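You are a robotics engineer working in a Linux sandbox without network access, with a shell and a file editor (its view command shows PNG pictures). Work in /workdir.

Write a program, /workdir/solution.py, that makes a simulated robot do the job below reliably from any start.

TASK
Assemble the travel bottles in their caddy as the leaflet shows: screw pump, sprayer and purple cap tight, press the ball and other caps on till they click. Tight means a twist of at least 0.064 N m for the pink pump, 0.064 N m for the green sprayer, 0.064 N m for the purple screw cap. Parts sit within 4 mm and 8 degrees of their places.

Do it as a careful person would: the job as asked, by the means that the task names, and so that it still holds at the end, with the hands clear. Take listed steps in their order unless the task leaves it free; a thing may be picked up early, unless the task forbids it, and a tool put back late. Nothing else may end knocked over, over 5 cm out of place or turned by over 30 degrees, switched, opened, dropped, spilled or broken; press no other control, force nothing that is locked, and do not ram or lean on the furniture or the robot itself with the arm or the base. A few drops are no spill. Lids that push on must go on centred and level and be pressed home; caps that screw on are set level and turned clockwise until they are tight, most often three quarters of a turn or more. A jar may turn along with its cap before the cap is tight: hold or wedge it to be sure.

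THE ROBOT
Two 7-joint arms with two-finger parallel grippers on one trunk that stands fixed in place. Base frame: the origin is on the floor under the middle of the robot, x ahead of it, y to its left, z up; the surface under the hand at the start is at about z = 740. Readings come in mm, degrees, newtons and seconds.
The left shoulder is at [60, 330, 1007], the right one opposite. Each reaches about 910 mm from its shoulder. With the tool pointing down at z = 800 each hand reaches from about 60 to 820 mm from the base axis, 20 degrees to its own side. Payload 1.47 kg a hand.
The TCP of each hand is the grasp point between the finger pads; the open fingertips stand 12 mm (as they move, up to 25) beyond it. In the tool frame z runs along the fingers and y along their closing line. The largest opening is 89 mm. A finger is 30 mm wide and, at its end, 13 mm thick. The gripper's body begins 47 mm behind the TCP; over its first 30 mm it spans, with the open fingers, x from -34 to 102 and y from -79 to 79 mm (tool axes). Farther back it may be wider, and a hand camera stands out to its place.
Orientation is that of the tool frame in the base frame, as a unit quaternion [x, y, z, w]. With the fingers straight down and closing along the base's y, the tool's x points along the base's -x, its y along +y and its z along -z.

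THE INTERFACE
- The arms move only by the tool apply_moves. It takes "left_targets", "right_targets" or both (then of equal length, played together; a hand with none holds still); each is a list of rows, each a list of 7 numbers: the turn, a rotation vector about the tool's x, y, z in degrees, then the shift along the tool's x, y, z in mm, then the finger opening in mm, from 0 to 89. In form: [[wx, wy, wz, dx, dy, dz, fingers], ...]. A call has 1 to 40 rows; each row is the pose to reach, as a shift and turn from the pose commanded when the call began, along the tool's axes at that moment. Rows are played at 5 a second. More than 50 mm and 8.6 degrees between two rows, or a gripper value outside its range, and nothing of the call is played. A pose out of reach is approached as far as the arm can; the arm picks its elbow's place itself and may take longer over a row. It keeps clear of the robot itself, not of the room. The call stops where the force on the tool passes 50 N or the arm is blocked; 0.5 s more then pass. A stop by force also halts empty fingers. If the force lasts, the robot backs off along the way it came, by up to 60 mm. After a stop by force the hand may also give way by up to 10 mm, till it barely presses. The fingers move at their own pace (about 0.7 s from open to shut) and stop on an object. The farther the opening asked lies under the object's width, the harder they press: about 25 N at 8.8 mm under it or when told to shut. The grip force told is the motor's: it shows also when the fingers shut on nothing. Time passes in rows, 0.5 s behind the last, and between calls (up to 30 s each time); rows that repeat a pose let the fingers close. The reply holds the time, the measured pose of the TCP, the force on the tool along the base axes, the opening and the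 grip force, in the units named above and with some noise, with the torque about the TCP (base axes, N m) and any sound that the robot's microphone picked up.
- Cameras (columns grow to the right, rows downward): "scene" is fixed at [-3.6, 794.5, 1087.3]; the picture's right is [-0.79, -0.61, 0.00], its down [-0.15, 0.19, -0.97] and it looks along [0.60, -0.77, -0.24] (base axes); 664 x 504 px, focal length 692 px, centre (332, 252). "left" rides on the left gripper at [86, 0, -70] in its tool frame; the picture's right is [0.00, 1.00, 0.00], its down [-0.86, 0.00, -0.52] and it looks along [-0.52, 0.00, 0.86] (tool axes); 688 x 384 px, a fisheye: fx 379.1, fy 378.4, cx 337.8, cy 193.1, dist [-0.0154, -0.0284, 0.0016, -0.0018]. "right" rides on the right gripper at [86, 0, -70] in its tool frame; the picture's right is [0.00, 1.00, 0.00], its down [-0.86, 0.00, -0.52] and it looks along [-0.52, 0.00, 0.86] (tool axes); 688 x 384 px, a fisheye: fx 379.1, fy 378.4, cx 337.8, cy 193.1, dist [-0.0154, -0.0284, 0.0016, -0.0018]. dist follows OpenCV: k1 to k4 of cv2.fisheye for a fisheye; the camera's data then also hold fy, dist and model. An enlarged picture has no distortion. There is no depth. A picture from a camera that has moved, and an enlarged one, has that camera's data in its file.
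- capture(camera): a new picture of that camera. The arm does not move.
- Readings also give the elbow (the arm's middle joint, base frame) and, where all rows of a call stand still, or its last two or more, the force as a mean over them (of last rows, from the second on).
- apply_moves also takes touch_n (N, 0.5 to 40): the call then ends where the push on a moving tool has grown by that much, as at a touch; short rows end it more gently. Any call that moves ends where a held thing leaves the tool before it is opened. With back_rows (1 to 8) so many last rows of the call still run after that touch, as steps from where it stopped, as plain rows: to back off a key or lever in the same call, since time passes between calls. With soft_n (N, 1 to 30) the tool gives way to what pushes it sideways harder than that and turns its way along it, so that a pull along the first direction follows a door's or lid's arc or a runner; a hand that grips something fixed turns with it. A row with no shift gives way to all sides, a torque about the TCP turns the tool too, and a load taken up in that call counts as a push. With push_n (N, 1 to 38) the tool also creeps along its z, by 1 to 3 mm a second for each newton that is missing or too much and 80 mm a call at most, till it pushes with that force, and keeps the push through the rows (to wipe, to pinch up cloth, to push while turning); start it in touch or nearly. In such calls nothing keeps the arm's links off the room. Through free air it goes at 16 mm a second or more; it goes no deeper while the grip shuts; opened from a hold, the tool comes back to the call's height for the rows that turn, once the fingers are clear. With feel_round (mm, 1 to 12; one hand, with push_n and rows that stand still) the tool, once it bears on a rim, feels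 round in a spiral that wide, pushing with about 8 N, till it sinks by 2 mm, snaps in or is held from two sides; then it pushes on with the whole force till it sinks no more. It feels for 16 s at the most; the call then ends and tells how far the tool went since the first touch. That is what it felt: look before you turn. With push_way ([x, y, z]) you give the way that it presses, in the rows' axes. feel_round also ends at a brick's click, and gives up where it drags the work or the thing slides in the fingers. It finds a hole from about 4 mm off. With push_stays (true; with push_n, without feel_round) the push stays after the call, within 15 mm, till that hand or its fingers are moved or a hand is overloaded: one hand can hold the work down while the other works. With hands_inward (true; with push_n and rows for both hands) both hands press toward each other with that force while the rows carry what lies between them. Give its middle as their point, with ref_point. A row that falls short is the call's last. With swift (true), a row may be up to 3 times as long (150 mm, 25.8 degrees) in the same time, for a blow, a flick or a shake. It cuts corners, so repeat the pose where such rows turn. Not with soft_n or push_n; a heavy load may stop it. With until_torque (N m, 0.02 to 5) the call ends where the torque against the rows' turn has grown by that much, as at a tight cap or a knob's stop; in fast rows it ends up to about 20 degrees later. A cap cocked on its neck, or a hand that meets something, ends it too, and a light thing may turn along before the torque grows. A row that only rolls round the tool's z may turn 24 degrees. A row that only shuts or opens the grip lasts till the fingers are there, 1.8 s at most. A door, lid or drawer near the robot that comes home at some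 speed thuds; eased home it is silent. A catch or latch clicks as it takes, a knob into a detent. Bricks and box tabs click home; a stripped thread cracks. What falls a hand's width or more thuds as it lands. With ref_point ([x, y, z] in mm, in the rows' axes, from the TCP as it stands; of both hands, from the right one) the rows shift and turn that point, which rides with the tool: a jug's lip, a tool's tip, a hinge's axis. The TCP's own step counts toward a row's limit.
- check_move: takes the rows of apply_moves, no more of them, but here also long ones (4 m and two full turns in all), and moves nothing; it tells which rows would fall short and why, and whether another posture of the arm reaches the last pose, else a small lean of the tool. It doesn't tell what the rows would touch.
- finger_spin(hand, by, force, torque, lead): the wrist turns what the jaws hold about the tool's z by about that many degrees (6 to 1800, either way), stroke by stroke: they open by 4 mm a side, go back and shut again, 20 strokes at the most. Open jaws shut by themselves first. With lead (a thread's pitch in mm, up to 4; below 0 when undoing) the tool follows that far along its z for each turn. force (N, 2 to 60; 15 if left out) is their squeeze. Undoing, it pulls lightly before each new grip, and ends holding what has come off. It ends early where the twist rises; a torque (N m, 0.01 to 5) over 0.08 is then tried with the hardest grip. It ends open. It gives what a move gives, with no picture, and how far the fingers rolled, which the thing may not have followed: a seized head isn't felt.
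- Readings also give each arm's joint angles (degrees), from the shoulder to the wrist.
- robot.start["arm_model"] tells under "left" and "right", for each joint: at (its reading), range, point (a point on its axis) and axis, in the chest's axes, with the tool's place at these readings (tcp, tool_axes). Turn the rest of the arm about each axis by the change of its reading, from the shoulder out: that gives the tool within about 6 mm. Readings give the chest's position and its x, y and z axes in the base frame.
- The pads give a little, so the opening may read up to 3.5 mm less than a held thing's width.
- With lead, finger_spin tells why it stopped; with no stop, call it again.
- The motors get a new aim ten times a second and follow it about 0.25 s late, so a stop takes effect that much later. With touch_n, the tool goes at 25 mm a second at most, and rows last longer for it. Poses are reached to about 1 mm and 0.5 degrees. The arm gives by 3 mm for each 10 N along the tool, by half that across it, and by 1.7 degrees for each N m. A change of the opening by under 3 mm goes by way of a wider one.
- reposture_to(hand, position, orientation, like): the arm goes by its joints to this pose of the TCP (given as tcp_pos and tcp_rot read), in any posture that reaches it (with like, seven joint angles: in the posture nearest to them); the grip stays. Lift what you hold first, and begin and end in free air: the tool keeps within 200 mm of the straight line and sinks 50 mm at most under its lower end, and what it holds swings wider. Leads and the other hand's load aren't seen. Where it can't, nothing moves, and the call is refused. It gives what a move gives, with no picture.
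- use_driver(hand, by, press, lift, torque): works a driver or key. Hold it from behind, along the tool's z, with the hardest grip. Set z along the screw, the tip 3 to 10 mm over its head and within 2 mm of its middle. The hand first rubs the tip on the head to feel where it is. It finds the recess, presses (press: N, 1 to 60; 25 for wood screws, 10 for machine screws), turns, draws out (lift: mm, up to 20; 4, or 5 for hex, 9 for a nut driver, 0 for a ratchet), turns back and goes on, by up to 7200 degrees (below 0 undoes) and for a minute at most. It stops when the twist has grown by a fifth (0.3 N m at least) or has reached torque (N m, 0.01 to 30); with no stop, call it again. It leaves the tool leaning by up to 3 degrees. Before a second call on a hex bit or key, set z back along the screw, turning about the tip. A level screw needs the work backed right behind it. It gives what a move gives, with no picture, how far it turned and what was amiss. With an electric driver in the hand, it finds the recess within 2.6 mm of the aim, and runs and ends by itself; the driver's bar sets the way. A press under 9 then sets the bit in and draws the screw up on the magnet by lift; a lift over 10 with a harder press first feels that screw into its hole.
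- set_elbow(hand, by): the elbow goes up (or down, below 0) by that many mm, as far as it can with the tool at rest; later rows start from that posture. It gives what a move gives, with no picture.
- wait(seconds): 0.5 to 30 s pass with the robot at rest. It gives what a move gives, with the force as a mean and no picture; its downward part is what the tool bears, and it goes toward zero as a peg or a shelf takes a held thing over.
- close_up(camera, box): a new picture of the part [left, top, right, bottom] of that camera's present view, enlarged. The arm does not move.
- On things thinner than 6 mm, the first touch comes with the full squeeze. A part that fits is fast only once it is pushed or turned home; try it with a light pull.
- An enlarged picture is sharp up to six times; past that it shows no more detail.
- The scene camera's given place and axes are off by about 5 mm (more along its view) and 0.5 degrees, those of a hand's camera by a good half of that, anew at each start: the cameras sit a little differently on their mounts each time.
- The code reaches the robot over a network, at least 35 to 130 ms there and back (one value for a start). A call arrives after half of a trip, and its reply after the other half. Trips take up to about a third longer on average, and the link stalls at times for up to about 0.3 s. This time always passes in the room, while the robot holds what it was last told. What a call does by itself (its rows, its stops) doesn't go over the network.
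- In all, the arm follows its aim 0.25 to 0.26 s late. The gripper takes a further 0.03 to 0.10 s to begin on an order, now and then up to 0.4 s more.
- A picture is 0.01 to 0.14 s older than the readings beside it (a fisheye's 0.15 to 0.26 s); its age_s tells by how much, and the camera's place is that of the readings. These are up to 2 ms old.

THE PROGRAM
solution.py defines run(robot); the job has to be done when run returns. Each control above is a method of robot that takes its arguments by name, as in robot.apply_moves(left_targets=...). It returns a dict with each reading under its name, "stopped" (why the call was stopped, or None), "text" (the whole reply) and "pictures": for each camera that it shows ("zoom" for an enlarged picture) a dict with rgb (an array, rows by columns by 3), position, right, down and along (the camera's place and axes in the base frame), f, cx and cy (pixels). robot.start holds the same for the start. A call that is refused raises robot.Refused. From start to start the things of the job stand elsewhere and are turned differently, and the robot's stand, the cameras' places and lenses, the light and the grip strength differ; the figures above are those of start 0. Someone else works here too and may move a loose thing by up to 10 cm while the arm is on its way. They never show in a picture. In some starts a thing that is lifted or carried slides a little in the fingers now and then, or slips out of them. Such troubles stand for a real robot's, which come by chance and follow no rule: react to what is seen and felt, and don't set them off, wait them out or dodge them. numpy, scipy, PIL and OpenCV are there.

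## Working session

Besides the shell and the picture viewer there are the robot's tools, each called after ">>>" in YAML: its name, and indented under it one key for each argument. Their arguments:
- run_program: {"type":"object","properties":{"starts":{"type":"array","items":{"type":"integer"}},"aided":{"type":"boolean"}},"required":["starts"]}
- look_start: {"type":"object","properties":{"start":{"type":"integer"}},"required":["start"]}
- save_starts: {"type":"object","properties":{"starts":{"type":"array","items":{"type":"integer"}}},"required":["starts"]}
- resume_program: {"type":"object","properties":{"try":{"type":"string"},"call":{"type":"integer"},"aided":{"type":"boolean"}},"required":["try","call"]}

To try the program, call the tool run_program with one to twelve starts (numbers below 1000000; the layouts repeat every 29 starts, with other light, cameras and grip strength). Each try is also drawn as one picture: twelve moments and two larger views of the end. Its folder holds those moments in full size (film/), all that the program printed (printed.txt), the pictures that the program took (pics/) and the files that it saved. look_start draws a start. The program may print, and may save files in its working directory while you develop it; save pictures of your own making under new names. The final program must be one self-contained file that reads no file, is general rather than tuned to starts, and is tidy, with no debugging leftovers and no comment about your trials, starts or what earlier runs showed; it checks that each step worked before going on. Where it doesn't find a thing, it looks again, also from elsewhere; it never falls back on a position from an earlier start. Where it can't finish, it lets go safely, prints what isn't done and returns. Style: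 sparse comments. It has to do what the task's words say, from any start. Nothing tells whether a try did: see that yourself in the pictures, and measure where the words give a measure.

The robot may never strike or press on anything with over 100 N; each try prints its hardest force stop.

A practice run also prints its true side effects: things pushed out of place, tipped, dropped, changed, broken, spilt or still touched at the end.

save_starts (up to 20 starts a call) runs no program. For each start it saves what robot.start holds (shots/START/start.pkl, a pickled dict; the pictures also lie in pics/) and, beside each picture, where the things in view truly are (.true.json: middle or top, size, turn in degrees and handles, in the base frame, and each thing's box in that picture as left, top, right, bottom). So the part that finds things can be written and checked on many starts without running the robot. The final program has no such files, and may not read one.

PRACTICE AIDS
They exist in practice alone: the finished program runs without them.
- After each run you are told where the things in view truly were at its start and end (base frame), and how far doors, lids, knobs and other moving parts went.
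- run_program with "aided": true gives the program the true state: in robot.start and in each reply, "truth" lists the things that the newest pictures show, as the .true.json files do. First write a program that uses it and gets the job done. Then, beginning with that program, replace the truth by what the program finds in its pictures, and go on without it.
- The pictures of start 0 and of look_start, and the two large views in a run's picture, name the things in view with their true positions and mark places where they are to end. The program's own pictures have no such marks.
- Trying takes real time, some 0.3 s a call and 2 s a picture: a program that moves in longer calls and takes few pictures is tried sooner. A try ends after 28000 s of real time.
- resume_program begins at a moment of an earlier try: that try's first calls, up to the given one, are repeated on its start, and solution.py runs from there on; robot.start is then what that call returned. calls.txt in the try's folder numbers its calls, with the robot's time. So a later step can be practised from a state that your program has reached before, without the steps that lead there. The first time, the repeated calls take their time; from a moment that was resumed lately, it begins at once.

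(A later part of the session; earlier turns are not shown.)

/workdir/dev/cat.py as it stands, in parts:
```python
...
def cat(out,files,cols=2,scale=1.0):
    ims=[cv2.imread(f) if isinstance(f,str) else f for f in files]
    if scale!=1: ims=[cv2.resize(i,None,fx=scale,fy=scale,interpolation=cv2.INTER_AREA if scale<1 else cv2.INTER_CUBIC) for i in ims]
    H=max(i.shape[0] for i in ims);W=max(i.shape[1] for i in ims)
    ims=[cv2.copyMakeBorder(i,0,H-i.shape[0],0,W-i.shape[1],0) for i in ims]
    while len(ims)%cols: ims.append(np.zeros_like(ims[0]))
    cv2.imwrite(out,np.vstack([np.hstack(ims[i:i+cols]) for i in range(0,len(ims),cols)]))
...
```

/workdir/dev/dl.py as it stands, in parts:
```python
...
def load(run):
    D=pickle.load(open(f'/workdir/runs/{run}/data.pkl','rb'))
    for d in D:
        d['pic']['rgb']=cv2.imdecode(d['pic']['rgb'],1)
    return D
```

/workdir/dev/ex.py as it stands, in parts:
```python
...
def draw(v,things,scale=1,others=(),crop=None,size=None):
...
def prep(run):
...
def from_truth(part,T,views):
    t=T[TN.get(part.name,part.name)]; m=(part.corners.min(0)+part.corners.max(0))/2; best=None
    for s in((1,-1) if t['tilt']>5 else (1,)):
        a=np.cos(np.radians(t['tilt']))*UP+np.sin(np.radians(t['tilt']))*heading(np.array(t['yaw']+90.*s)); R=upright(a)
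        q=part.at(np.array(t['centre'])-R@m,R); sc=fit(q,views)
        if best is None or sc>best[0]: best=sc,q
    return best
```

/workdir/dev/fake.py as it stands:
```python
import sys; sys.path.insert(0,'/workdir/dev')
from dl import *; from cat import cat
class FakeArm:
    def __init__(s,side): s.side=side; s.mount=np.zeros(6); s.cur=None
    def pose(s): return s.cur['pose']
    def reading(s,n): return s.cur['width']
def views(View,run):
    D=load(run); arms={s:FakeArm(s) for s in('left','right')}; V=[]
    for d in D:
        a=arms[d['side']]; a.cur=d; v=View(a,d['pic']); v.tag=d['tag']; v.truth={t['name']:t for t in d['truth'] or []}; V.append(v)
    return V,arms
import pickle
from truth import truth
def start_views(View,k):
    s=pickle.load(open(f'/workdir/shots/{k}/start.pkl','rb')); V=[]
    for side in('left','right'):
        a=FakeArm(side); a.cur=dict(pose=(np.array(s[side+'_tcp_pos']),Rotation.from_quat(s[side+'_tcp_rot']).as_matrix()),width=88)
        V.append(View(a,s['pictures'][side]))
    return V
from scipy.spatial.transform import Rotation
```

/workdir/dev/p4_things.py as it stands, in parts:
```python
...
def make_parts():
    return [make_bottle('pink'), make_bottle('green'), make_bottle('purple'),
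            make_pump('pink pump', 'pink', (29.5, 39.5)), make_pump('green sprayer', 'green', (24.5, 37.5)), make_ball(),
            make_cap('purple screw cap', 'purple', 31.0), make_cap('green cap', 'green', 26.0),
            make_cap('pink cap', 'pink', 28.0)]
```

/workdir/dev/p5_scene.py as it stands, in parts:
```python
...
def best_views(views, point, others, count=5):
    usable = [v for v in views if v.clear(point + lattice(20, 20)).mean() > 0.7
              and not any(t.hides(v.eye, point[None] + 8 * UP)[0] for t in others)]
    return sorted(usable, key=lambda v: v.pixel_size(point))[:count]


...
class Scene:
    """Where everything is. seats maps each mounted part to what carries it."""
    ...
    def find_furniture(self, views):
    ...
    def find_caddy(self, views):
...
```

```bash
cd /workdir; cat runs/011_start4/solution.py; cut -c1-230 runs/011_start4/printed.txt | grep -v "^      err" | head -60; cat runs/012_start4/solution.py
```

```text
import sys; sys.path.insert(0,'/workdir/dev')
from lib0 import *
def run(robot):
    b=B(robot); T=b.truth; h='left'; b.w[h]=37
    Q=np.array([515,-62,835.])
    def see():
        b.zoom('scene',Q-[0,0,20],55); c,o,d=[T[n] for n in('purple screw cap','purple travel bottle','white bottle caddy')]
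        print('   >>> cap',c['foot_top_z'],c['yaw'],'bottle',o['yaw'],'rel',(c['yaw']-o['yaw'])%360,'caddy',d['centre'],d['yaw'])
    b.goto(h,[514.5,-61.5,851]); b.grip(h,0)
    for push,tq in ((5,.07),(8,.07),(8,.1),(11,.1),(14,.1),(14,.13),(18,.13),(18,.17),(18,.22)):
        b.rel(h,[[0]*7]*8,push_n=push)
        r=b.rel(h,[[0,0,3*k,0,0,0,0] for k in range(1,9)],push_n=push,until_torque=tq); print('   ## push',push,tq,bool(r['stopped'])); see()
apply l t=250.9 p=[514.7, -61.4, 851.5] F=[0.1, -0.3, -0.6] T=[-0.01, 0.02, 0.02] w=36.7 g=0.1 stop=None []
apply l t=252.2 p=[514.7, -61.4, 851.5] F=[0.5, -0.3, 0.4] T=[0.01, -0.02, 0.02] w=24.7 g=27.3 stop=None []
apply l t=254.4 p=[515.1, -62.2, 851.0] F=[0.3, -0.1, 5.5] T=[0.09, 0.0, 0.01] w=24.7 g=27.1 stop=None []
apply l t=255.9 p=[514.6, -62.2, 851.2] F=[0.1, -0.7, 0.9] T=[0.0, -0.04, -0.02] w=24.7 g=27.1 stop=stopped in row 3 (left hand): the torque grew by the amount asked; the commanded pose is now the measured one []
   ## push 5 0.07 True
zoom scene [338, 291, 420, 372] 6.22 times; it has an f, cx and cy of its own
   >>> cap [816.0, 848.0] 2.0 bottle -145.0 rel 147.0 caddy [509.0, -4.0, 762.0] -84.0
apply l t=258.4 p=[515.1, -63.3, 850.7] F=[-1.3, 0.1, 7.3] T=[0.15, 0.09, 0.0] w=24.7 g=26.6 stop=None []
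apply l t=259.4 p=[515.0, -63.3, 851.0] F=[-0.8, 0.7, -0.6] T=[0.07, 0.04, -0.01] w=24.7 g=27.0 stop=stopped in row 2 (left hand): the torque grew by the amount asked; the commanded pose is now the measured one []
   ## push 8 0.07 True
zoom scene [338, 291, 420, 372] 6.22 times; it has an f, cx and cy of its own
   >>> cap [816.0, 848.0] 1.0 bottle -146.0 rel 147.0 caddy [510.0, -4.0, 762.0] -84.0
apply l t=261.7 p=[515.9, -63.9, 850.6] F=[-1.8, 0.5, 7.0] T=[0.14, 0.13, 0.01] w=24.7 g=26.5 stop=None []
apply l t=265.6 p=[515.6, -64.5, 850.5] F=[-2.0, 1.1, 8.9] T=[0.12, 0.1, -0.02] w=24.7 g=26.7 stop=None []
   ## push 8 0.1 False
zoom scene [338, 291, 420, 372] 6.22 times; it has an f, cx and cy of its own
   >>> cap [816.0, 847.0] -23.0 bottle -168.0 rel 145.0 caddy [510.0, -4.0, 762.0] -84.0
apply l t=267.9 p=[516.5, -64.9, 850.5] F=[-1.9, 2.0, 12.3] T=[0.24, 0.16, 0.02] w=24.7 g=26.9 stop=None []
apply l t=268.9 p=[516.1, -64.8, 850.7] F=[-0.2, 0.5, 0.7] T=[0.04, 0.01, 0.01] w=24.7 g=26.7 stop=stopped in row 2 (left hand): the torque grew by the amount asked; the commanded pose is now the measured one []
   ## push 11 0.1 True
zoom scene [338, 291, 420, 372] 6.22 times; it has an f, cx and cy of its own
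   >>> cap [816.0, 847.0] -25.0 bottle -167.0 rel 142.0 caddy [510.0, -4.0, 762.0] -84.0
apply l t=271.3 p=[517.8, -65.6, 850.3] F=[-3.6, 4.6, 12.9] T=[0.31, 0.16, 0.04] w=25.3 g=26.3 stop=None []
apply l t=272.4 p=[517.7, -65.9, 850.6] F=[0.1, 1.2, 1.7] T=[0.07, 0.04, 0.02] w=24.8 g=26.8 stop=stopped in row 3 (left hand): the torque grew by the amount asked; the commanded pose is now the measured one []
   ## push 14 0.1 True
zoom scene [338, 291, 420, 372] 6.22 times; it has an f, cx and cy of its own
   >>> cap [816.0, 848.0] -27.0 bottle -167.0 rel 140.0 caddy [511.0, -5.0, 762.0] -84.0
apply l t=274.8 p=[519.1, -66.8, 850.2] F=[-3.6, 3.7, 12.1] T=[0.3, 0.18, 0.01] w=24.8 g=27.4 stop=None []
apply l t=277.5 p=[520.2, -66.2, 849.7] F=[-0.1, 0.9, 1.2] T=[0.03, 0.03, -0.02] w=24.8 g=26.6 stop=stopped in row 7 (left hand): the torque grew by the amount asked; the commanded pose is now the measured one []
   ## push 14 0.13 True
zoom scene [338, 291, 420, 372] 6.22 times; it has an f, cx and cy of its own
   >>> cap [816.0, 848.0] -40.0 bottle -177.0 rel 137.0 caddy [512.0, -6.0, 762.0] -83.0
apply l t=279.9 p=[522.4, -67.8, 848.7] F=[-3.6, 4.9, 16.4] T=[0.3, 0.05, 0.01] w=24.9 g=26.5 stop=None []
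apply l t=282.3 p=[522.4, -67.9, 843.6] F=[-0.9, 0.5, 1.1] T=[-0.02, 0.03, -0.03] w=24.1 g=27.3 stop=stopped in row 8 (left hand): the torque grew by the amount asked; the commanded pose is now the measured one []
   ## push 18 0.13 True
zoom scene [338, 291, 420, 372] 6.22 times; it has an f, cx and cy of its own
   >>> cap [816.0, 848.0] -44.0 bottle 179.0 rel 137.0 caddy [513.0, -8.0, 762.0] -83.0
apply l t=284.7 p=[524.2, -69.0, 843.2] F=[-5.6, 4.4, 16.2] T=[0.21, 0.19, 0.03] w=24.1 g=26.9 stop=None []
apply l t=285.9 p=[524.5, -69.1, 843.4] F=[-0.5, 0.0, 1.9] T=[0.03, 0.06, 0.0] w=24.1 g=26.9 stop=stopped in row 3 (left hand): the torque grew by the amount asked; the commanded pose is now the measured one []
   ## push 18 0.17 True
zoom scene [338, 291, 420, 372] 6.22 times; it has an f, cx and cy of its own
   >>> cap [816.0, 848.0] -47.0 bottle 176.0 rel 137.0 caddy [514.0, -9.0, 762.0] -83.0
apply l t=288.3 p=[525.9, -70.4, 842.9] F=[-5.2, 4.4, 16.2] T=[0.18, 0.19, 0.02] w=24.1 g=27.1 stop=None []
apply l t=291.7 p=[526.6, -71.9, 842.8] F=[-0.5, 1.3, 1.7] T=[-0.01, 0.05, -0.03] w=24.9 g=26.6 stop=stopped in row 8 (left hand): the torque grew by the amount asked; the commanded pose is now the measured one []
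   ## push 18 0.22 True
zoom scene [338, 291, 420, 372] 6.22 times; it has an f, cx and cy of its own
   >>> cap [816.0, 848.0] -64.0 bottle 159.0 rel 137.0 caddy [517.0, -10.0, 762.0] -83.0
import sys,time; sys.path.insert(0,'/workdir/dev')
from lib0 import *
def run(robot):
    b=B(robot); T=b.truth; h='left'; ez=np.array([0,0,1.])
    b.zoom('scene',[450,70,790],130); b.tr('pink pump','pink travel bottle')
    t=T['pink pump']; a=np.radians(t['yaw']); U=np.array([np.sin(a),-np.cos(a),0]); Cc=np.array(t['centre'])+14.2*U; Cc[2]=760.6
    Q=np.array(T['pink travel bottle']['centre'])
    def see(z=835,hf=50):
        b.zoom('scene',[*Q[:2],z],hf); c,o,d=[T[n] for n in('pink pump','pink travel bottle','white bottle caddy')]
        print('   >>> pump',c['centre'],c['tilt'],'bottle',o['centre'],o['tilt'],o['yaw'],'rel',(c['yaw']-o['yaw'])%360,'caddy',d['centre'],d['yaw'])
    R=frame(-U-ez,ez-U); loc=np.array([-4.5,0,20])
    P=Cc-R.apply(loc)
    b.goto(h,[400,200,920],yaw(60)*D,w=42)
    b.goto(h,P-R.apply([0,0,60])+[0,0,20],R); b.goto(h,P-R.apply([0,0,25])); b.goto(h,P,step=5,touch_n=4); b.grip(h,0)
    b.zoom('scene',Cc,45)
    b.goto(h,[430,150,960]); b.zoom('left',b.pose(h)[0]+R.apply(loc),70)
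    R2=frame([-1,0,-1],[1,0,-1])
    def at(z): return np.array([*Q[:2],z])-R2.apply(loc)
    p0,R0=b.pose(h); t0=time.time()
    print(robot.check_move(left_targets=[[*(R0.inv()*R2).as_rotvec(degrees=True).tolist(),*R0.inv().apply(at(z)-p0).tolist(),0] for z in(920,830)])['text'],time.time()-t0)
    b.goto(h,at(920),R2); b.goto(h,at(893)); see(850,60); b.zoom('left',[*Q[:2],850],70)
    b.goto(h,at(850),step=5,touch_n=3); b.goto(h,at(833),step=3,touch_n=3); see()
    b.grip(h,42); see()
    b.goto(h,b.pose(h)[0]-R2.apply([0,0,60])); b.goto(h,[*Q[:2],920],yaw(170)*D); see(); b.zoom('left',[*Q[:2],840],50)
    zc=T['pink pump']['centre'][2]+14.2
    b.goto(h,[*Q[:2],zc-6+24.85],step=15); b.grip(h,0); see()
    b.rel(h,[[0]*7]*8,push_n=8); see()
    for s in range(5):
        j=b.r[h+'_joint angles'][6]; fw=min(j+160,280); n=int(fw/12)+1
        r=b.rel(h,[[0,0,fw*k/n,0,0,0,0] for k in range(1,n+1)],push_n=13,until_torque=0.09); see()
        if r['stopped']: break
        b.grip(h,36); m=b.meas(h)[0]
        b.rel(h,[[0,0,-280*k/13,0,0,0,36] for k in range(1,14)]); b.goto(h,m); b.grip(h,0); b.rel(h,[[0]*7]*6,push_n=13)
    b.grip(h,40); b.goto(h,[*b.meas(h)[0][:2],930]); see()
    Q=np.array(T['pink travel bottle']['centre'])
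    P=np.array(T['pink bottle cap']['centre'])
    b.goto(h,[*P[:2],900],w=45); b.goto(h,[*P[:2],782]); b.grip(h,0); b.goto(h,[*P[:2],930])
    b.goto(h,[*Q[:2],930]); b.goto(h,[*Q[:2],900]); b.zoom('left',[*Q[:2],860],50); b.goto(h,[*Q[:2],860],step=3,touch_n=2); see(); b.tr('pink bottle cap')
    for i in range(8): b.rel(h,[[0,0,0,0,0,2,0]]*3)
    see(); b.tr('pink bottle cap')
    b.grip(h,40); b.goto(h,[*b.meas(h)[0][:2],930]); see(); b.tr('pink bottle cap')
```

```bash
cd /workdir; cat runs/010_start4/solution.py; cut -c1-230 runs/010_start4/printed.txt | grep -E "^(apply|wait|   TRUE|zoom)" | head -50;  cut -c1-200 runs/012_start4/printed.txt | grep -E "^(apply|wait|   TRUE)" | tail -32
```

```text
import sys; sys.path.insert(0,'/workdir/dev')
from lib0 import *
def run(robot):
    b=B(robot); T=b.truth; h='left'; b.w[h]=37
    Q=np.array([511,-57,835.])
    def see():
        b.zoom('scene',Q-[0,0,20],55); c,o,d=[T[n] for n in('purple screw cap','purple travel bottle','white bottle caddy')]
        print('   >>> cap',c['foot_top_z'],c['yaw'],'bottle',o['yaw'],'rel',(c['yaw']-o['yaw'])%360,'caddy',d['centre'],d['yaw'])
    print(robot.wait(seconds=1)['text'])
    for push in (10,20,30,30):
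        j=b.r[h+'_joint angles'][6]; back=min(100-j,240); n=int(back/22)+1
        b.rel(h,[[0,0,-back*k/n,0,0,0,37] for k in range(1,n+1)])
        b.goto(h,[511,-57,853]); b.grip(h,0)
        b.rel(h,[[0]*7]*12,push_n=push); see()
        for i in range(3):
            r=b.rel(h,[[0,0,4*k,0,0,0,0] for k in range(1,16)]+[[0,0,60,0,0,0,0]]*3,push_n=push,until_torque=0.07); see()
            if r['stopped']: print(r['text']); break
        b.rel(h,[[0,0,0,0,0,-push*.5,0]]*2)
        b.grip(h,37)
apply l t=186.2 p=[511.6, -58.6, 851.3] F=[-0.4, 0.6, -0.5] T=[0.02, 0.0, -0.03] w=37.5 g=0.0 stop=None []
apply l t=187.1 p=[510.0, -57.7, 853.6] F=[0.6, 0.6, 0.2] T=[-0.02, 0.01, -0.04] w=37.5 g=0.1 stop=None []
apply l t=188.5 p=[509.9, -57.7, 853.6] F=[0.0, 0.1, -0.5] T=[-0.04, 0.0, -0.02] w=25.4 g=26.8 stop=None []
apply l t=191.6 p=[511.5, -59.4, 853.0] F=[-1.1, 0.2, 9.6] T=[0.05, 0.03, -0.01] w=24.6 g=26.5 stop=None []
zoom scene [334, 290, 416, 371] 6.22 times; it has an f, cx and cy of its own
apply l t=196.1 p=[511.5, -58.7, 852.4] F=[0.0, 1.2, 11.1] T=[0.06, 0.0, -0.02] w=24.6 g=27.2 stop=None []
zoom scene [334, 290, 416, 371] 6.22 times; it has an f, cx and cy of its own
apply l t=200.4 p=[512.0, -58.7, 852.0] F=[0.5, 3.1, 10.4] T=[0.07, -0.01, -0.02] w=24.6 g=26.5 stop=None []
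zoom scene [334, 290, 416, 371] 6.22 times; it has an f, cx and cy of its own
apply l t=204.8 p=[512.7, -58.3, 851.4] F=[1.3, -0.1, 8.7] T=[0.0, -0.02, 0.0] w=24.6 g=27.3 stop=None []
zoom scene [334, 290, 416, 371] 6.22 times; it has an f, cx and cy of its own
apply l t=205.9 p=[511.9, -57.9, 851.7] F=[1.0, -1.1, 3.8] T=[-0.09, -0.13, -0.01] w=24.6 g=27.1 stop=None []
apply l t=207.6 p=[511.8, -57.8, 851.8] F=[0.5, 0.1, -0.5] T=[-0.01, 0.02, 0.0] w=36.9 g=0.0 stop=None []
apply l t=210.0 p=[511.1, -57.2, 849.5] F=[-0.1, 0.0, -0.2] T=[-0.05, 0.0, 0.0] w=36.9 g=0.0 stop=None []
apply l t=210.8 p=[508.3, -55.5, 847.7] F=[-0.2, -0.2, -0.1] T=[0.0, 0.01, 0.02] w=36.9 g=0.1 stop=None []
apply l t=212.2 p=[508.8, -56.0, 848.5] F=[1.3, -0.2, 0.2] T=[-0.07, -0.03, -0.04] w=24.6 g=26.9 stop=None []
apply l t=215.2 p=[510.1, -58.3, 847.7] F=[-4.1, 3.4, 19.2] T=[0.19, 0.14, -0.01] w=24.6 g=27.2 stop=None []
zoom scene [334, 290, 416, 371] 6.22 times; it has an f, cx and cy of its own
apply l t=219.6 p=[510.7, -58.9, 847.1] F=[-3.2, 2.2, 18.7] T=[0.12, 0.05, 0.0] w=24.6 g=26.8 stop=None []
zoom scene [334, 290, 416, 371] 6.22 times; it has an f, cx and cy of its own
apply l t=224.0 p=[511.0, -59.7, 846.7] F=[-0.6, -0.1, 18.7] T=[-0.14, 0.0, 0.01] w=24.6 g=26.6 stop=None []
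zoom scene [334, 290, 416, 371] 6.22 times; it has an f, cx and cy of its own
apply l t=227.8 p=[510.7, -59.5, 846.6] F=[-0.4, 0.3, 2.7] T=[0.07, 0.07, 0.06] w=24.6 g=26.5 stop=stopped in row 14 (left hand): the torque grew by the amount asked; the commanded pose is now the measured one []
zoom scene [334, 290, 416, 371] 6.22 times; it has an f, cx and cy of its own
apply l t=228.9 p=[511.2, -60.2, 856.5] F=[-0.1, 0.2, -0.7] T=[0.01, 0.0, 0.0] w=24.6 g=26.8 stop=None []
apply l t=230.2 p=[511.3, -60.1, 856.5] F=[1.3, -0.2, 0.4] T=[-0.01, 0.0, -0.02] w=36.7 g=0.0 stop=None []
apply l t=232.5 p=[511.1, -59.2, 855.8] F=[-0.6, 0.6, -0.7] T=[0.02, -0.02, 0.0] w=36.7 g=0.1 stop=None []
apply l t=233.4 p=[511.2, -56.8, 852.2] F=[0.3, 0.5, 0.4] T=[0.03, 0.0, 0.02] w=36.7 g=0.0 stop=None []
apply l t=234.7 p=[511.2, -56.8, 852.2] F=[-0.2, -0.8, 0.6] T=[-0.01, -0.05, 0.04] w=24.7 g=27.1 stop=None []
apply l t=237.7 p=[513.7, -59.0, 838.1] F=[-6.5, 5.8, 28.8] T=[0.38, 0.45, 0.0] w=24.7 g=26.9 stop=None []
zoom scene [334, 290, 416, 371] 6.22 times; it has an f, cx and cy of its own
apply l t=238.7 p=[514.0, -59.1, 838.6] F=[-1.4, 1.5, 1.4] T=[0.07, 0.08, 0.03] w=24.7 g=26.5 stop=stopped in row 2 (left hand): the torque grew by the amount asked; the commanded pose is now the measured one []
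zoom scene [334, 290, 416, 371] 6.22 times; it has an f, cx and cy of its own
apply l t=239.9 p=[514.4, -60.2, 851.9] F=[-0.2, 0.2, -0.6] T=[0.01, 0.04, 0.0] w=24.7 g=27.0 stop=None []
apply l t=241.1 p=[514.5, -60.2, 852.0] F=[-0.5, 0.6, 0.7] T=[-0.01, 0.02, -0.04] w=37.7 g=0.0 stop=None []
apply l t=241.9 p=[513.7, -60.7, 852.6] F=[-0.3, 0.3, 0.2] T=[0.02, 0.01, -0.01] w=37.7 g=0.0 stop=None []
apply l t=242.8 p=[510.8, -57.5, 851.7] F=[0.2, -0.7, -0.7] T=[-0.01, -0.03, 0.01] w=37.7 g=0.1 stop=None []
apply l t=244.0 p=[511.0, -57.5, 852.1] F=[1.0, -0.2, 0.5] T=[0.0, -0.01, -0.02] w=24.9 g=26.9 stop=None []
apply l t=247.0 p=[514.0, -60.8, 838.1] F=[-5.6, 5.4, 29.7] T=[0.28, 0.5, 0.05] w=24.9 g=26.5 stop=None []
zoom scene [334, 290, 416, 371] 6.22 times; it has an f, cx and cy of its own
apply l t=248.1 p=[514.6, -60.5, 838.1] F=[-2.0, 1.5, 2.4] T=[0.1, 0.1, -0.02] w=24.9 g=27.1 stop=stopped in row 2 (left hand): the torque grew by the amount asked; the commanded pose is now the measured one []
zoom scene [334, 290, 416, 371] 6.22 times; it has an f, cx and cy of its own
apply l t=249.2 p=[514.3, -61.2, 852.5] F=[0.0, -0.2, 0.3] T=[0.01, -0.05, 0.0] w=24.9 g=26.6 stop=None []
apply l t=250.4 p=[514.4, -61.1, 852.6] F=[-0.7, 0.4, -0.9] T=[-0.02, 0.0, -0.02] w=37.3 g=0.0 stop=None []
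apply l t=85.1 p=[515.3, 60.8, 905.4] F=[-0.6, -0.8, -0.6] T=[0.0, 0.07, -0.03] w=24.8 g=27.3 stop=None []
apply l t=87.9 p=[516.1, 62.7, 862.5] F=[1.3, -0.7, 0.0] T=[0.03, 0.01, 0.01] w=24.8 g=26.3 stop=None []
apply l t=89.7 p=[516.7, 62.3, 846.2] F=[0.5, 0.1, -0.5] T=[-0.02, -0.02, 0.01] w=24.8 g=26.8 stop=None []
apply l t=91.0 p=[516.5, 62.4, 846.1] F=[0.1, 0.6, 0.4] T=[-0.04, -0.01, 0.0] w=41.5 g=0.2 stop=None []
apply l t=92.3 p=[534.0, 63.2, 863.8] F=[-0.1, 0.7, -1.1] T=[0.0, -0.01, 0.0] w=41.5 g=0.0 stop=None ['left hand out of reach, approached as far as the arm can: row 1 (row 1: the arm is stretched; sho
apply l t=94.3 p=[472.6, 63.5, 896.5] F=[0.5, 0.3, 0.0] T=[0.02, 0.02, -0.03] w=41.5 g=0.0 stop=None []
apply l t=96.5 p=[472.2, 62.9, 826.9] F=[0.2, 0.1, -0.4] T=[-0.02, 0.0, 0.0] w=41.5 g=0.1 stop=None []
apply l t=97.9 p=[472.0, 62.9, 826.9] F=[-0.6, -0.6, -0.4] T=[-0.05, 0.02, 0.0] w=0.0 g=13.9 stop=None []
apply l t=100.3 p=[471.4, 62.8, 800.9] F=[0.1, 0.9, -0.5] T=[0.01, 0.0, 0.01] w=0.0 g=14.4 stop=None []
apply l t=101.5 p=[472.3, 63.4, 800.3] F=[0.4, -0.5, -0.9] T=[-0.01, 0.0, 0.02] w=0.0 g=14.3 stop=stopped in row 3 (left hand): the torque grew by the amount asked; the commanded pose is now the measu
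apply l t=103.0 p=[472.7, 63.7, 800.2] F=[0.5, -0.1, -0.4] T=[0.02, 0.04, 0.03] w=40.4 g=0.1 stop=None []
apply l t=104.3 p=[470.6, 63.8, 929.5] F=[-0.2, 0.4, 0.4] T=[-0.03, -0.03, -0.02] w=40.4 g=0.1 stop=None []
apply l t=106.2 p=[638.6, 136.3, 898.3] F=[-1.6, 0.7, 0.1] T=[-0.02, -0.01, 0.0] w=44.8 g=0.1 stop=None []
apply l t=107.6 p=[638.1, 134.6, 780.1] F=[-0.5, 0.4, -0.2] T=[-0.03, -0.05, -0.04] w=44.8 g=0.0 stop=None []
apply l t=109.0 p=[638.3, 134.3, 780.5] F=[0.9, -0.1, 0.6] T=[0.01, 0.0, 0.02] w=24.2 g=26.8 stop=None []
apply l t=111.2 p=[637.6, 134.4, 926.3] F=[0.4, -0.9, -0.4] T=[0.03, 0.01, 0.0] w=24.2 g=26.9 stop=None []
apply l t=112.8 p=[506.5, 58.2, 928.1] F=[0.3, -0.3, -0.8] T=[-0.02, 0.04, -0.02] w=24.2 g=26.8 stop=None []
apply l t=113.6 p=[504.9, 59.8, 899.1] F=[0.0, 0.5, 1.2] T=[0.03, -0.01, 0.01] w=24.2 g=26.8 stop=None []
apply l t=116.5 p=[506.6, 60.6, 874.0] F=[0.2, -0.4, 0.5] T=[0.02, -0.02, -0.02] w=24.2 g=27.0 stop=stopped in row 10 (left hand): the force on the tool changed by as much as was asked; the commanded 
   TRUE pink bottle cap [505.0, 61.0, 859.0] yaw 128.0 tilt 0 {'foot_top_z': [845.0, 873.0]}
apply l t=118.6 p=[506.8, 60.8, 872.9] F=[-0.3, -1.8, -0.2] T=[-0.02, 0.0, 0.02] w=24.2 g=27.2 stop=None []
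apply l t=119.8 p=[506.7, 60.8, 871.9] F=[-0.6, 0.8, -0.1] T=[-0.01, -0.03, -0.03] w=24.2 g=26.7 stop=None []
apply l t=121.1 p=[506.9, 60.6, 869.8] F=[-0.2, -1.0, 0.2] T=[0.05, 0.02, 0.01] w=24.2 g=26.5 stop=None []
apply l t=122.3 p=[506.6, 60.7, 868.9] F=[0.4, 0.0, 2.6] T=[-0.04, -0.05, 0.0] w=24.2 g=26.8 stop=None []
apply l t=123.5 p=[507.1, 60.2, 868.7] F=[0.2, -0.1, 4.8] T=[0.01, 0.03, 0.03] w=24.2 g=26.8 stop=None []
apply l t=124.7 p=[506.9, 59.8, 868.6] F=[-0.5, 0.6, 5.5] T=[-0.01, 0.03, 0.02] w=24.2 g=26.7 stop=None []
apply l t=126.0 p=[507.6, 60.0, 868.4] F=[-0.3, 0.3, 9.3] T=[0.01, 0.04, 0.0] w=24.2 g=27.2 stop=None []
apply l t=127.2 p=[507.4, 59.3, 867.7] F=[-1.7, 0.4, 12.0] T=[0.01, 0.09, -0.03] w=24.2 g=26.5 stop=None ['heard: snap']
   TRUE pink bottle cap [506.0, 60.0, 853.0] yaw 128.0 tilt 0 {'foot_top_z': [839.0, 867.0]}
apply l t=128.9 p=[507.3, 59.4, 867.6] F=[0.4, 0.3, 0.0] T=[-0.01, -0.02, 0.01] w=39.6 g=0.0 stop=None []
apply l t=130.0 p=[506.6, 59.5, 933.0] F=[-0.4, -0.8, -0.2] T=[-0.01, -0.03, -0.01] w=39.6 g=0.0 stop=None []
   TRUE pink bottle cap [506.0, 60.0, 853.0] yaw 128.0 tilt 0 {'foot_top_z': [839.0, 867.0]}
```

```bash
cd /workdir; cat dev/t7.py; cat > dev/t8.py <<'E'
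exec(open('/workdir/dev/ex.py').read())
ims=[]
for r in ('013_start29','013_start35'):
    V,S,arms,T,board=prep(r)
    parts={p.name:p for p in make_parts()}
    for n,m in (('pink pump','pink pump'),('green sprayer','green sprayer'),('white roller ball','roller ball')):
        W=[v for v in V if v.tag==n]
        sc,q=from_truth(parts[m],T,W)
        ims+=[draw(v,[q],2,crop=(q.centre,38),size=440) for v in W]
cat('/workdir/dev/v.png',ims,4,1)
E
python3 dev/t8.py; python3 -c "
import pickle,numpy as np
P=np.array([[pickle.load(open(f'shots/{k}/start.pkl','rb'))[s+'_tcp_pos'] for s in('left','right')] for k in range(29)]); print(P.min(0),P.max(0))"
```

```text
exec(open('/workdir/dev/ex.py').read())
import cProfile,pstats
ims=[]
for r in sys.argv[1:]:
    V,arms=views(View,r); T={}
    for v in V: T.update(v.truth)
    S=[v for v in V if v.tag in('survey','start')]
    for a in arms.values(): a.cast=colour_cast([v for v in S if v.arm is a])
    sc=Scene(); sc.find_board(S[:4]); calibrate(list(arms.values()),S,sc.board); sc.find_furniture(S)
    g=sc.field(5,8.); m=sc.outside(g-6*UP,sc.furniture(),6.)
    im=[votes(S,'white',g)*m]
    for c in CUPS:
        grid=np.array([sc.field(5,h) for h in(5.,16.,40.)]); im.append((votes(S,c,grid)*sc.outside(grid,sc.furniture(),2.)).max(0))
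    ims+=[cv2.applyColorMap(cv2.resize((i.T[::-1]*255).astype(np.uint8),None,fx=3,fy=3,interpolation=cv2.INTER_NEAREST),cv2.COLORMAP_TURBO) for i in im]
cat('/workdir/dev/v.png',ims,4,1)
cProfile.run("sc.find_caddy(S); sc.find_parts(S,sc.parts[:1]+sc.parts[3:4])",'/tmp/prof'); pstats.Stats('/tmp/prof').sort_stats('tottime').print_stats(14)
[[ 351.1   49.1  991.6]
 [ 364.5 -374.7  997.5]] [[ 576.2  397.5 1097.7]
 [ 574.6    6.  1097.7]]
```

View /workdir/dev/v.png

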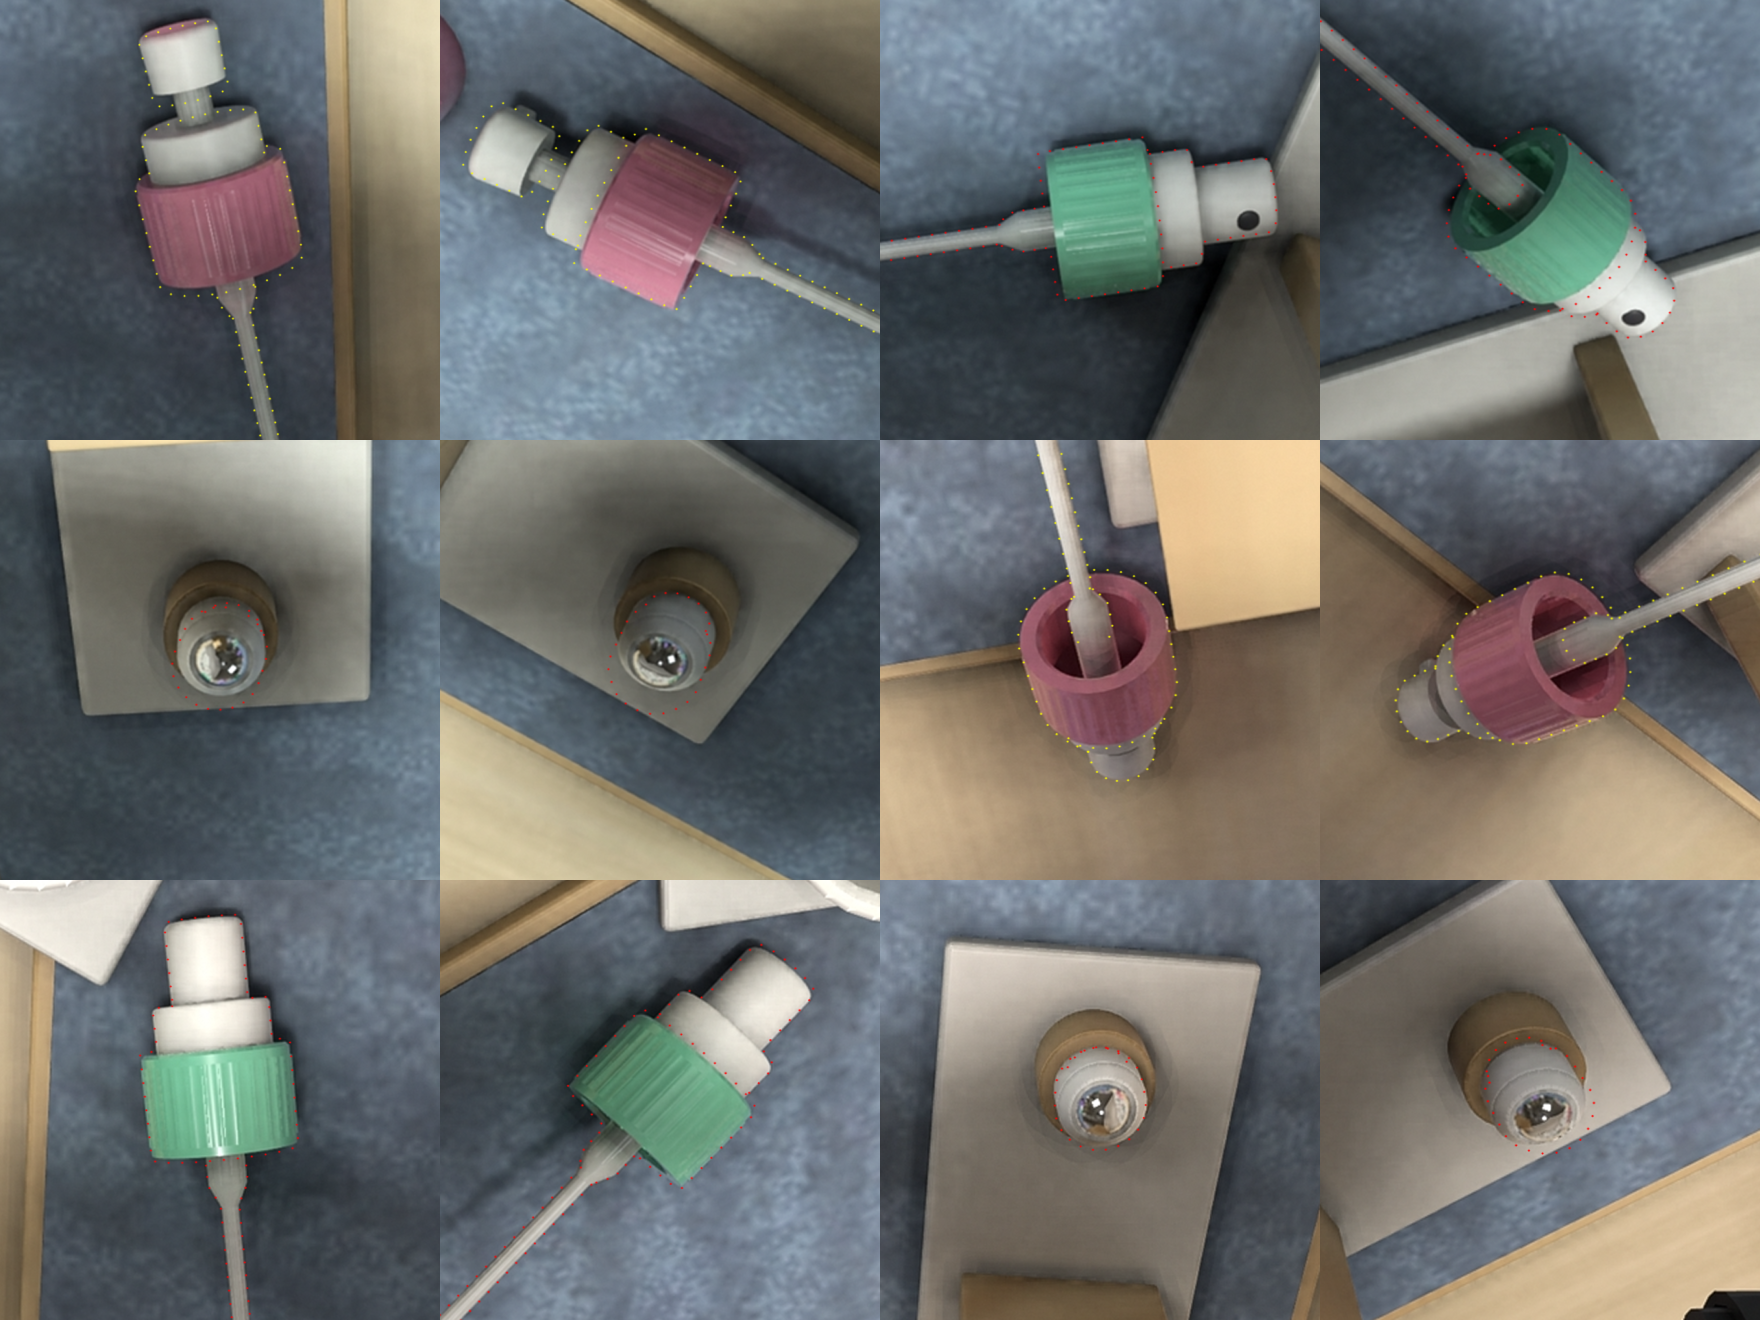

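```bash
cd /workdir; ls runs/013_start29/pics | head -8; head -12 runs/013_start29/calls.txt; cat runs/013_start29/pics/$(ls runs/013_start29/pics | grep json | tail -1) | head -c 700; df -h /workdir | tail -1; cat dev/cat.py; cat > dev/t8.py <<'E'
exec(open('/workdir/dev/ex.py').read())
ims=[]
for r in ('013_start29','013_start35'):
    V,S,arms,T,board=prep(r)
    sc=Scene(); sc.board=board; sc.find_furniture(S); sc.find_caddy(S)
    ims+=[draw(v,[sc.rack],5,crop=(sc.rack.centre,120),size=600) for v in best_views(S,sc.rack.centre,[],4)[:2]]
    W=[v for v in V if 'caddy' in v.tag]; fit(sc.caddy,W,(3,2,1),(5,5,1),(.1,.1,5))
    ims+=[draw(v,[sc.caddy],2,crop=(sc.caddy.centre,105),size=600) for v in W[:1]]
cat('/workdir/dev/v.png',ims,3,1)
E
python3 dev/t8.py
```

```text
000_left.json
000_left.png
000_right.json
000_right.png
000_scene.json
000_scene.png
002_left.json
002_left.png
1 4.2 s apply_moves
2 4.5 s capture
3 4.5 s capture
4 7.2 s apply_moves
5 7.4 s capture
6 7.5 s capture
7 10.3 s apply_moves
8 10.6 s capture
9 10.7 s capture
10 13.0 s apply_moves
11 13.2 s capture
12 13.3 s capture
{"position": [405.3, 1.0, 958.3], "right": [0.4271, 0.9042, 0.0023], "down": [0.7737, -0.3668, 0.5166], "along": [0.4679, -0.2189, -0.8563], "f": 1001.9, "cx": 65.4, "cy": 367.4, "age_s": 0.203}/dev/vda        252G  1.8G   80G   3% /
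import sys,cv2,numpy as np
def cat(out,files,cols=2,scale=1.0):
    ims=[cv2.imread(f) if isinstance(f,str) else f for f in files]
    if scale!=1: ims=[cv2.resize(i,None,fx=scale,fy=scale,interpolation=cv2.INTER_AREA if scale<1 else cv2.INTER_CUBIC) for i in ims]
    H=max(i.shape[0] for i in ims);W=max(i.shape[1] for i in ims)
    ims=[cv2.copyMakeBorder(i,0,H-i.shape[0],0,W-i.shape[1],0) for i in ims]
    while len(ims)%cols: ims.append(np.zeros_like(ims[0]))
    cv2.imwrite(out,np.vstack([np.hstack(ims[i:i+cols]) for i in range(0,len(ims),cols)]))
if __name__=='__main__':
    cat('/workdir/dev/v.png',sys.argv[3:],int(sys.argv[1]),float(sys.argv[2]))
caddy 12.039879398611872 0.5622392875484371
caddy 12.11703769226989 0.5860479983076818
```

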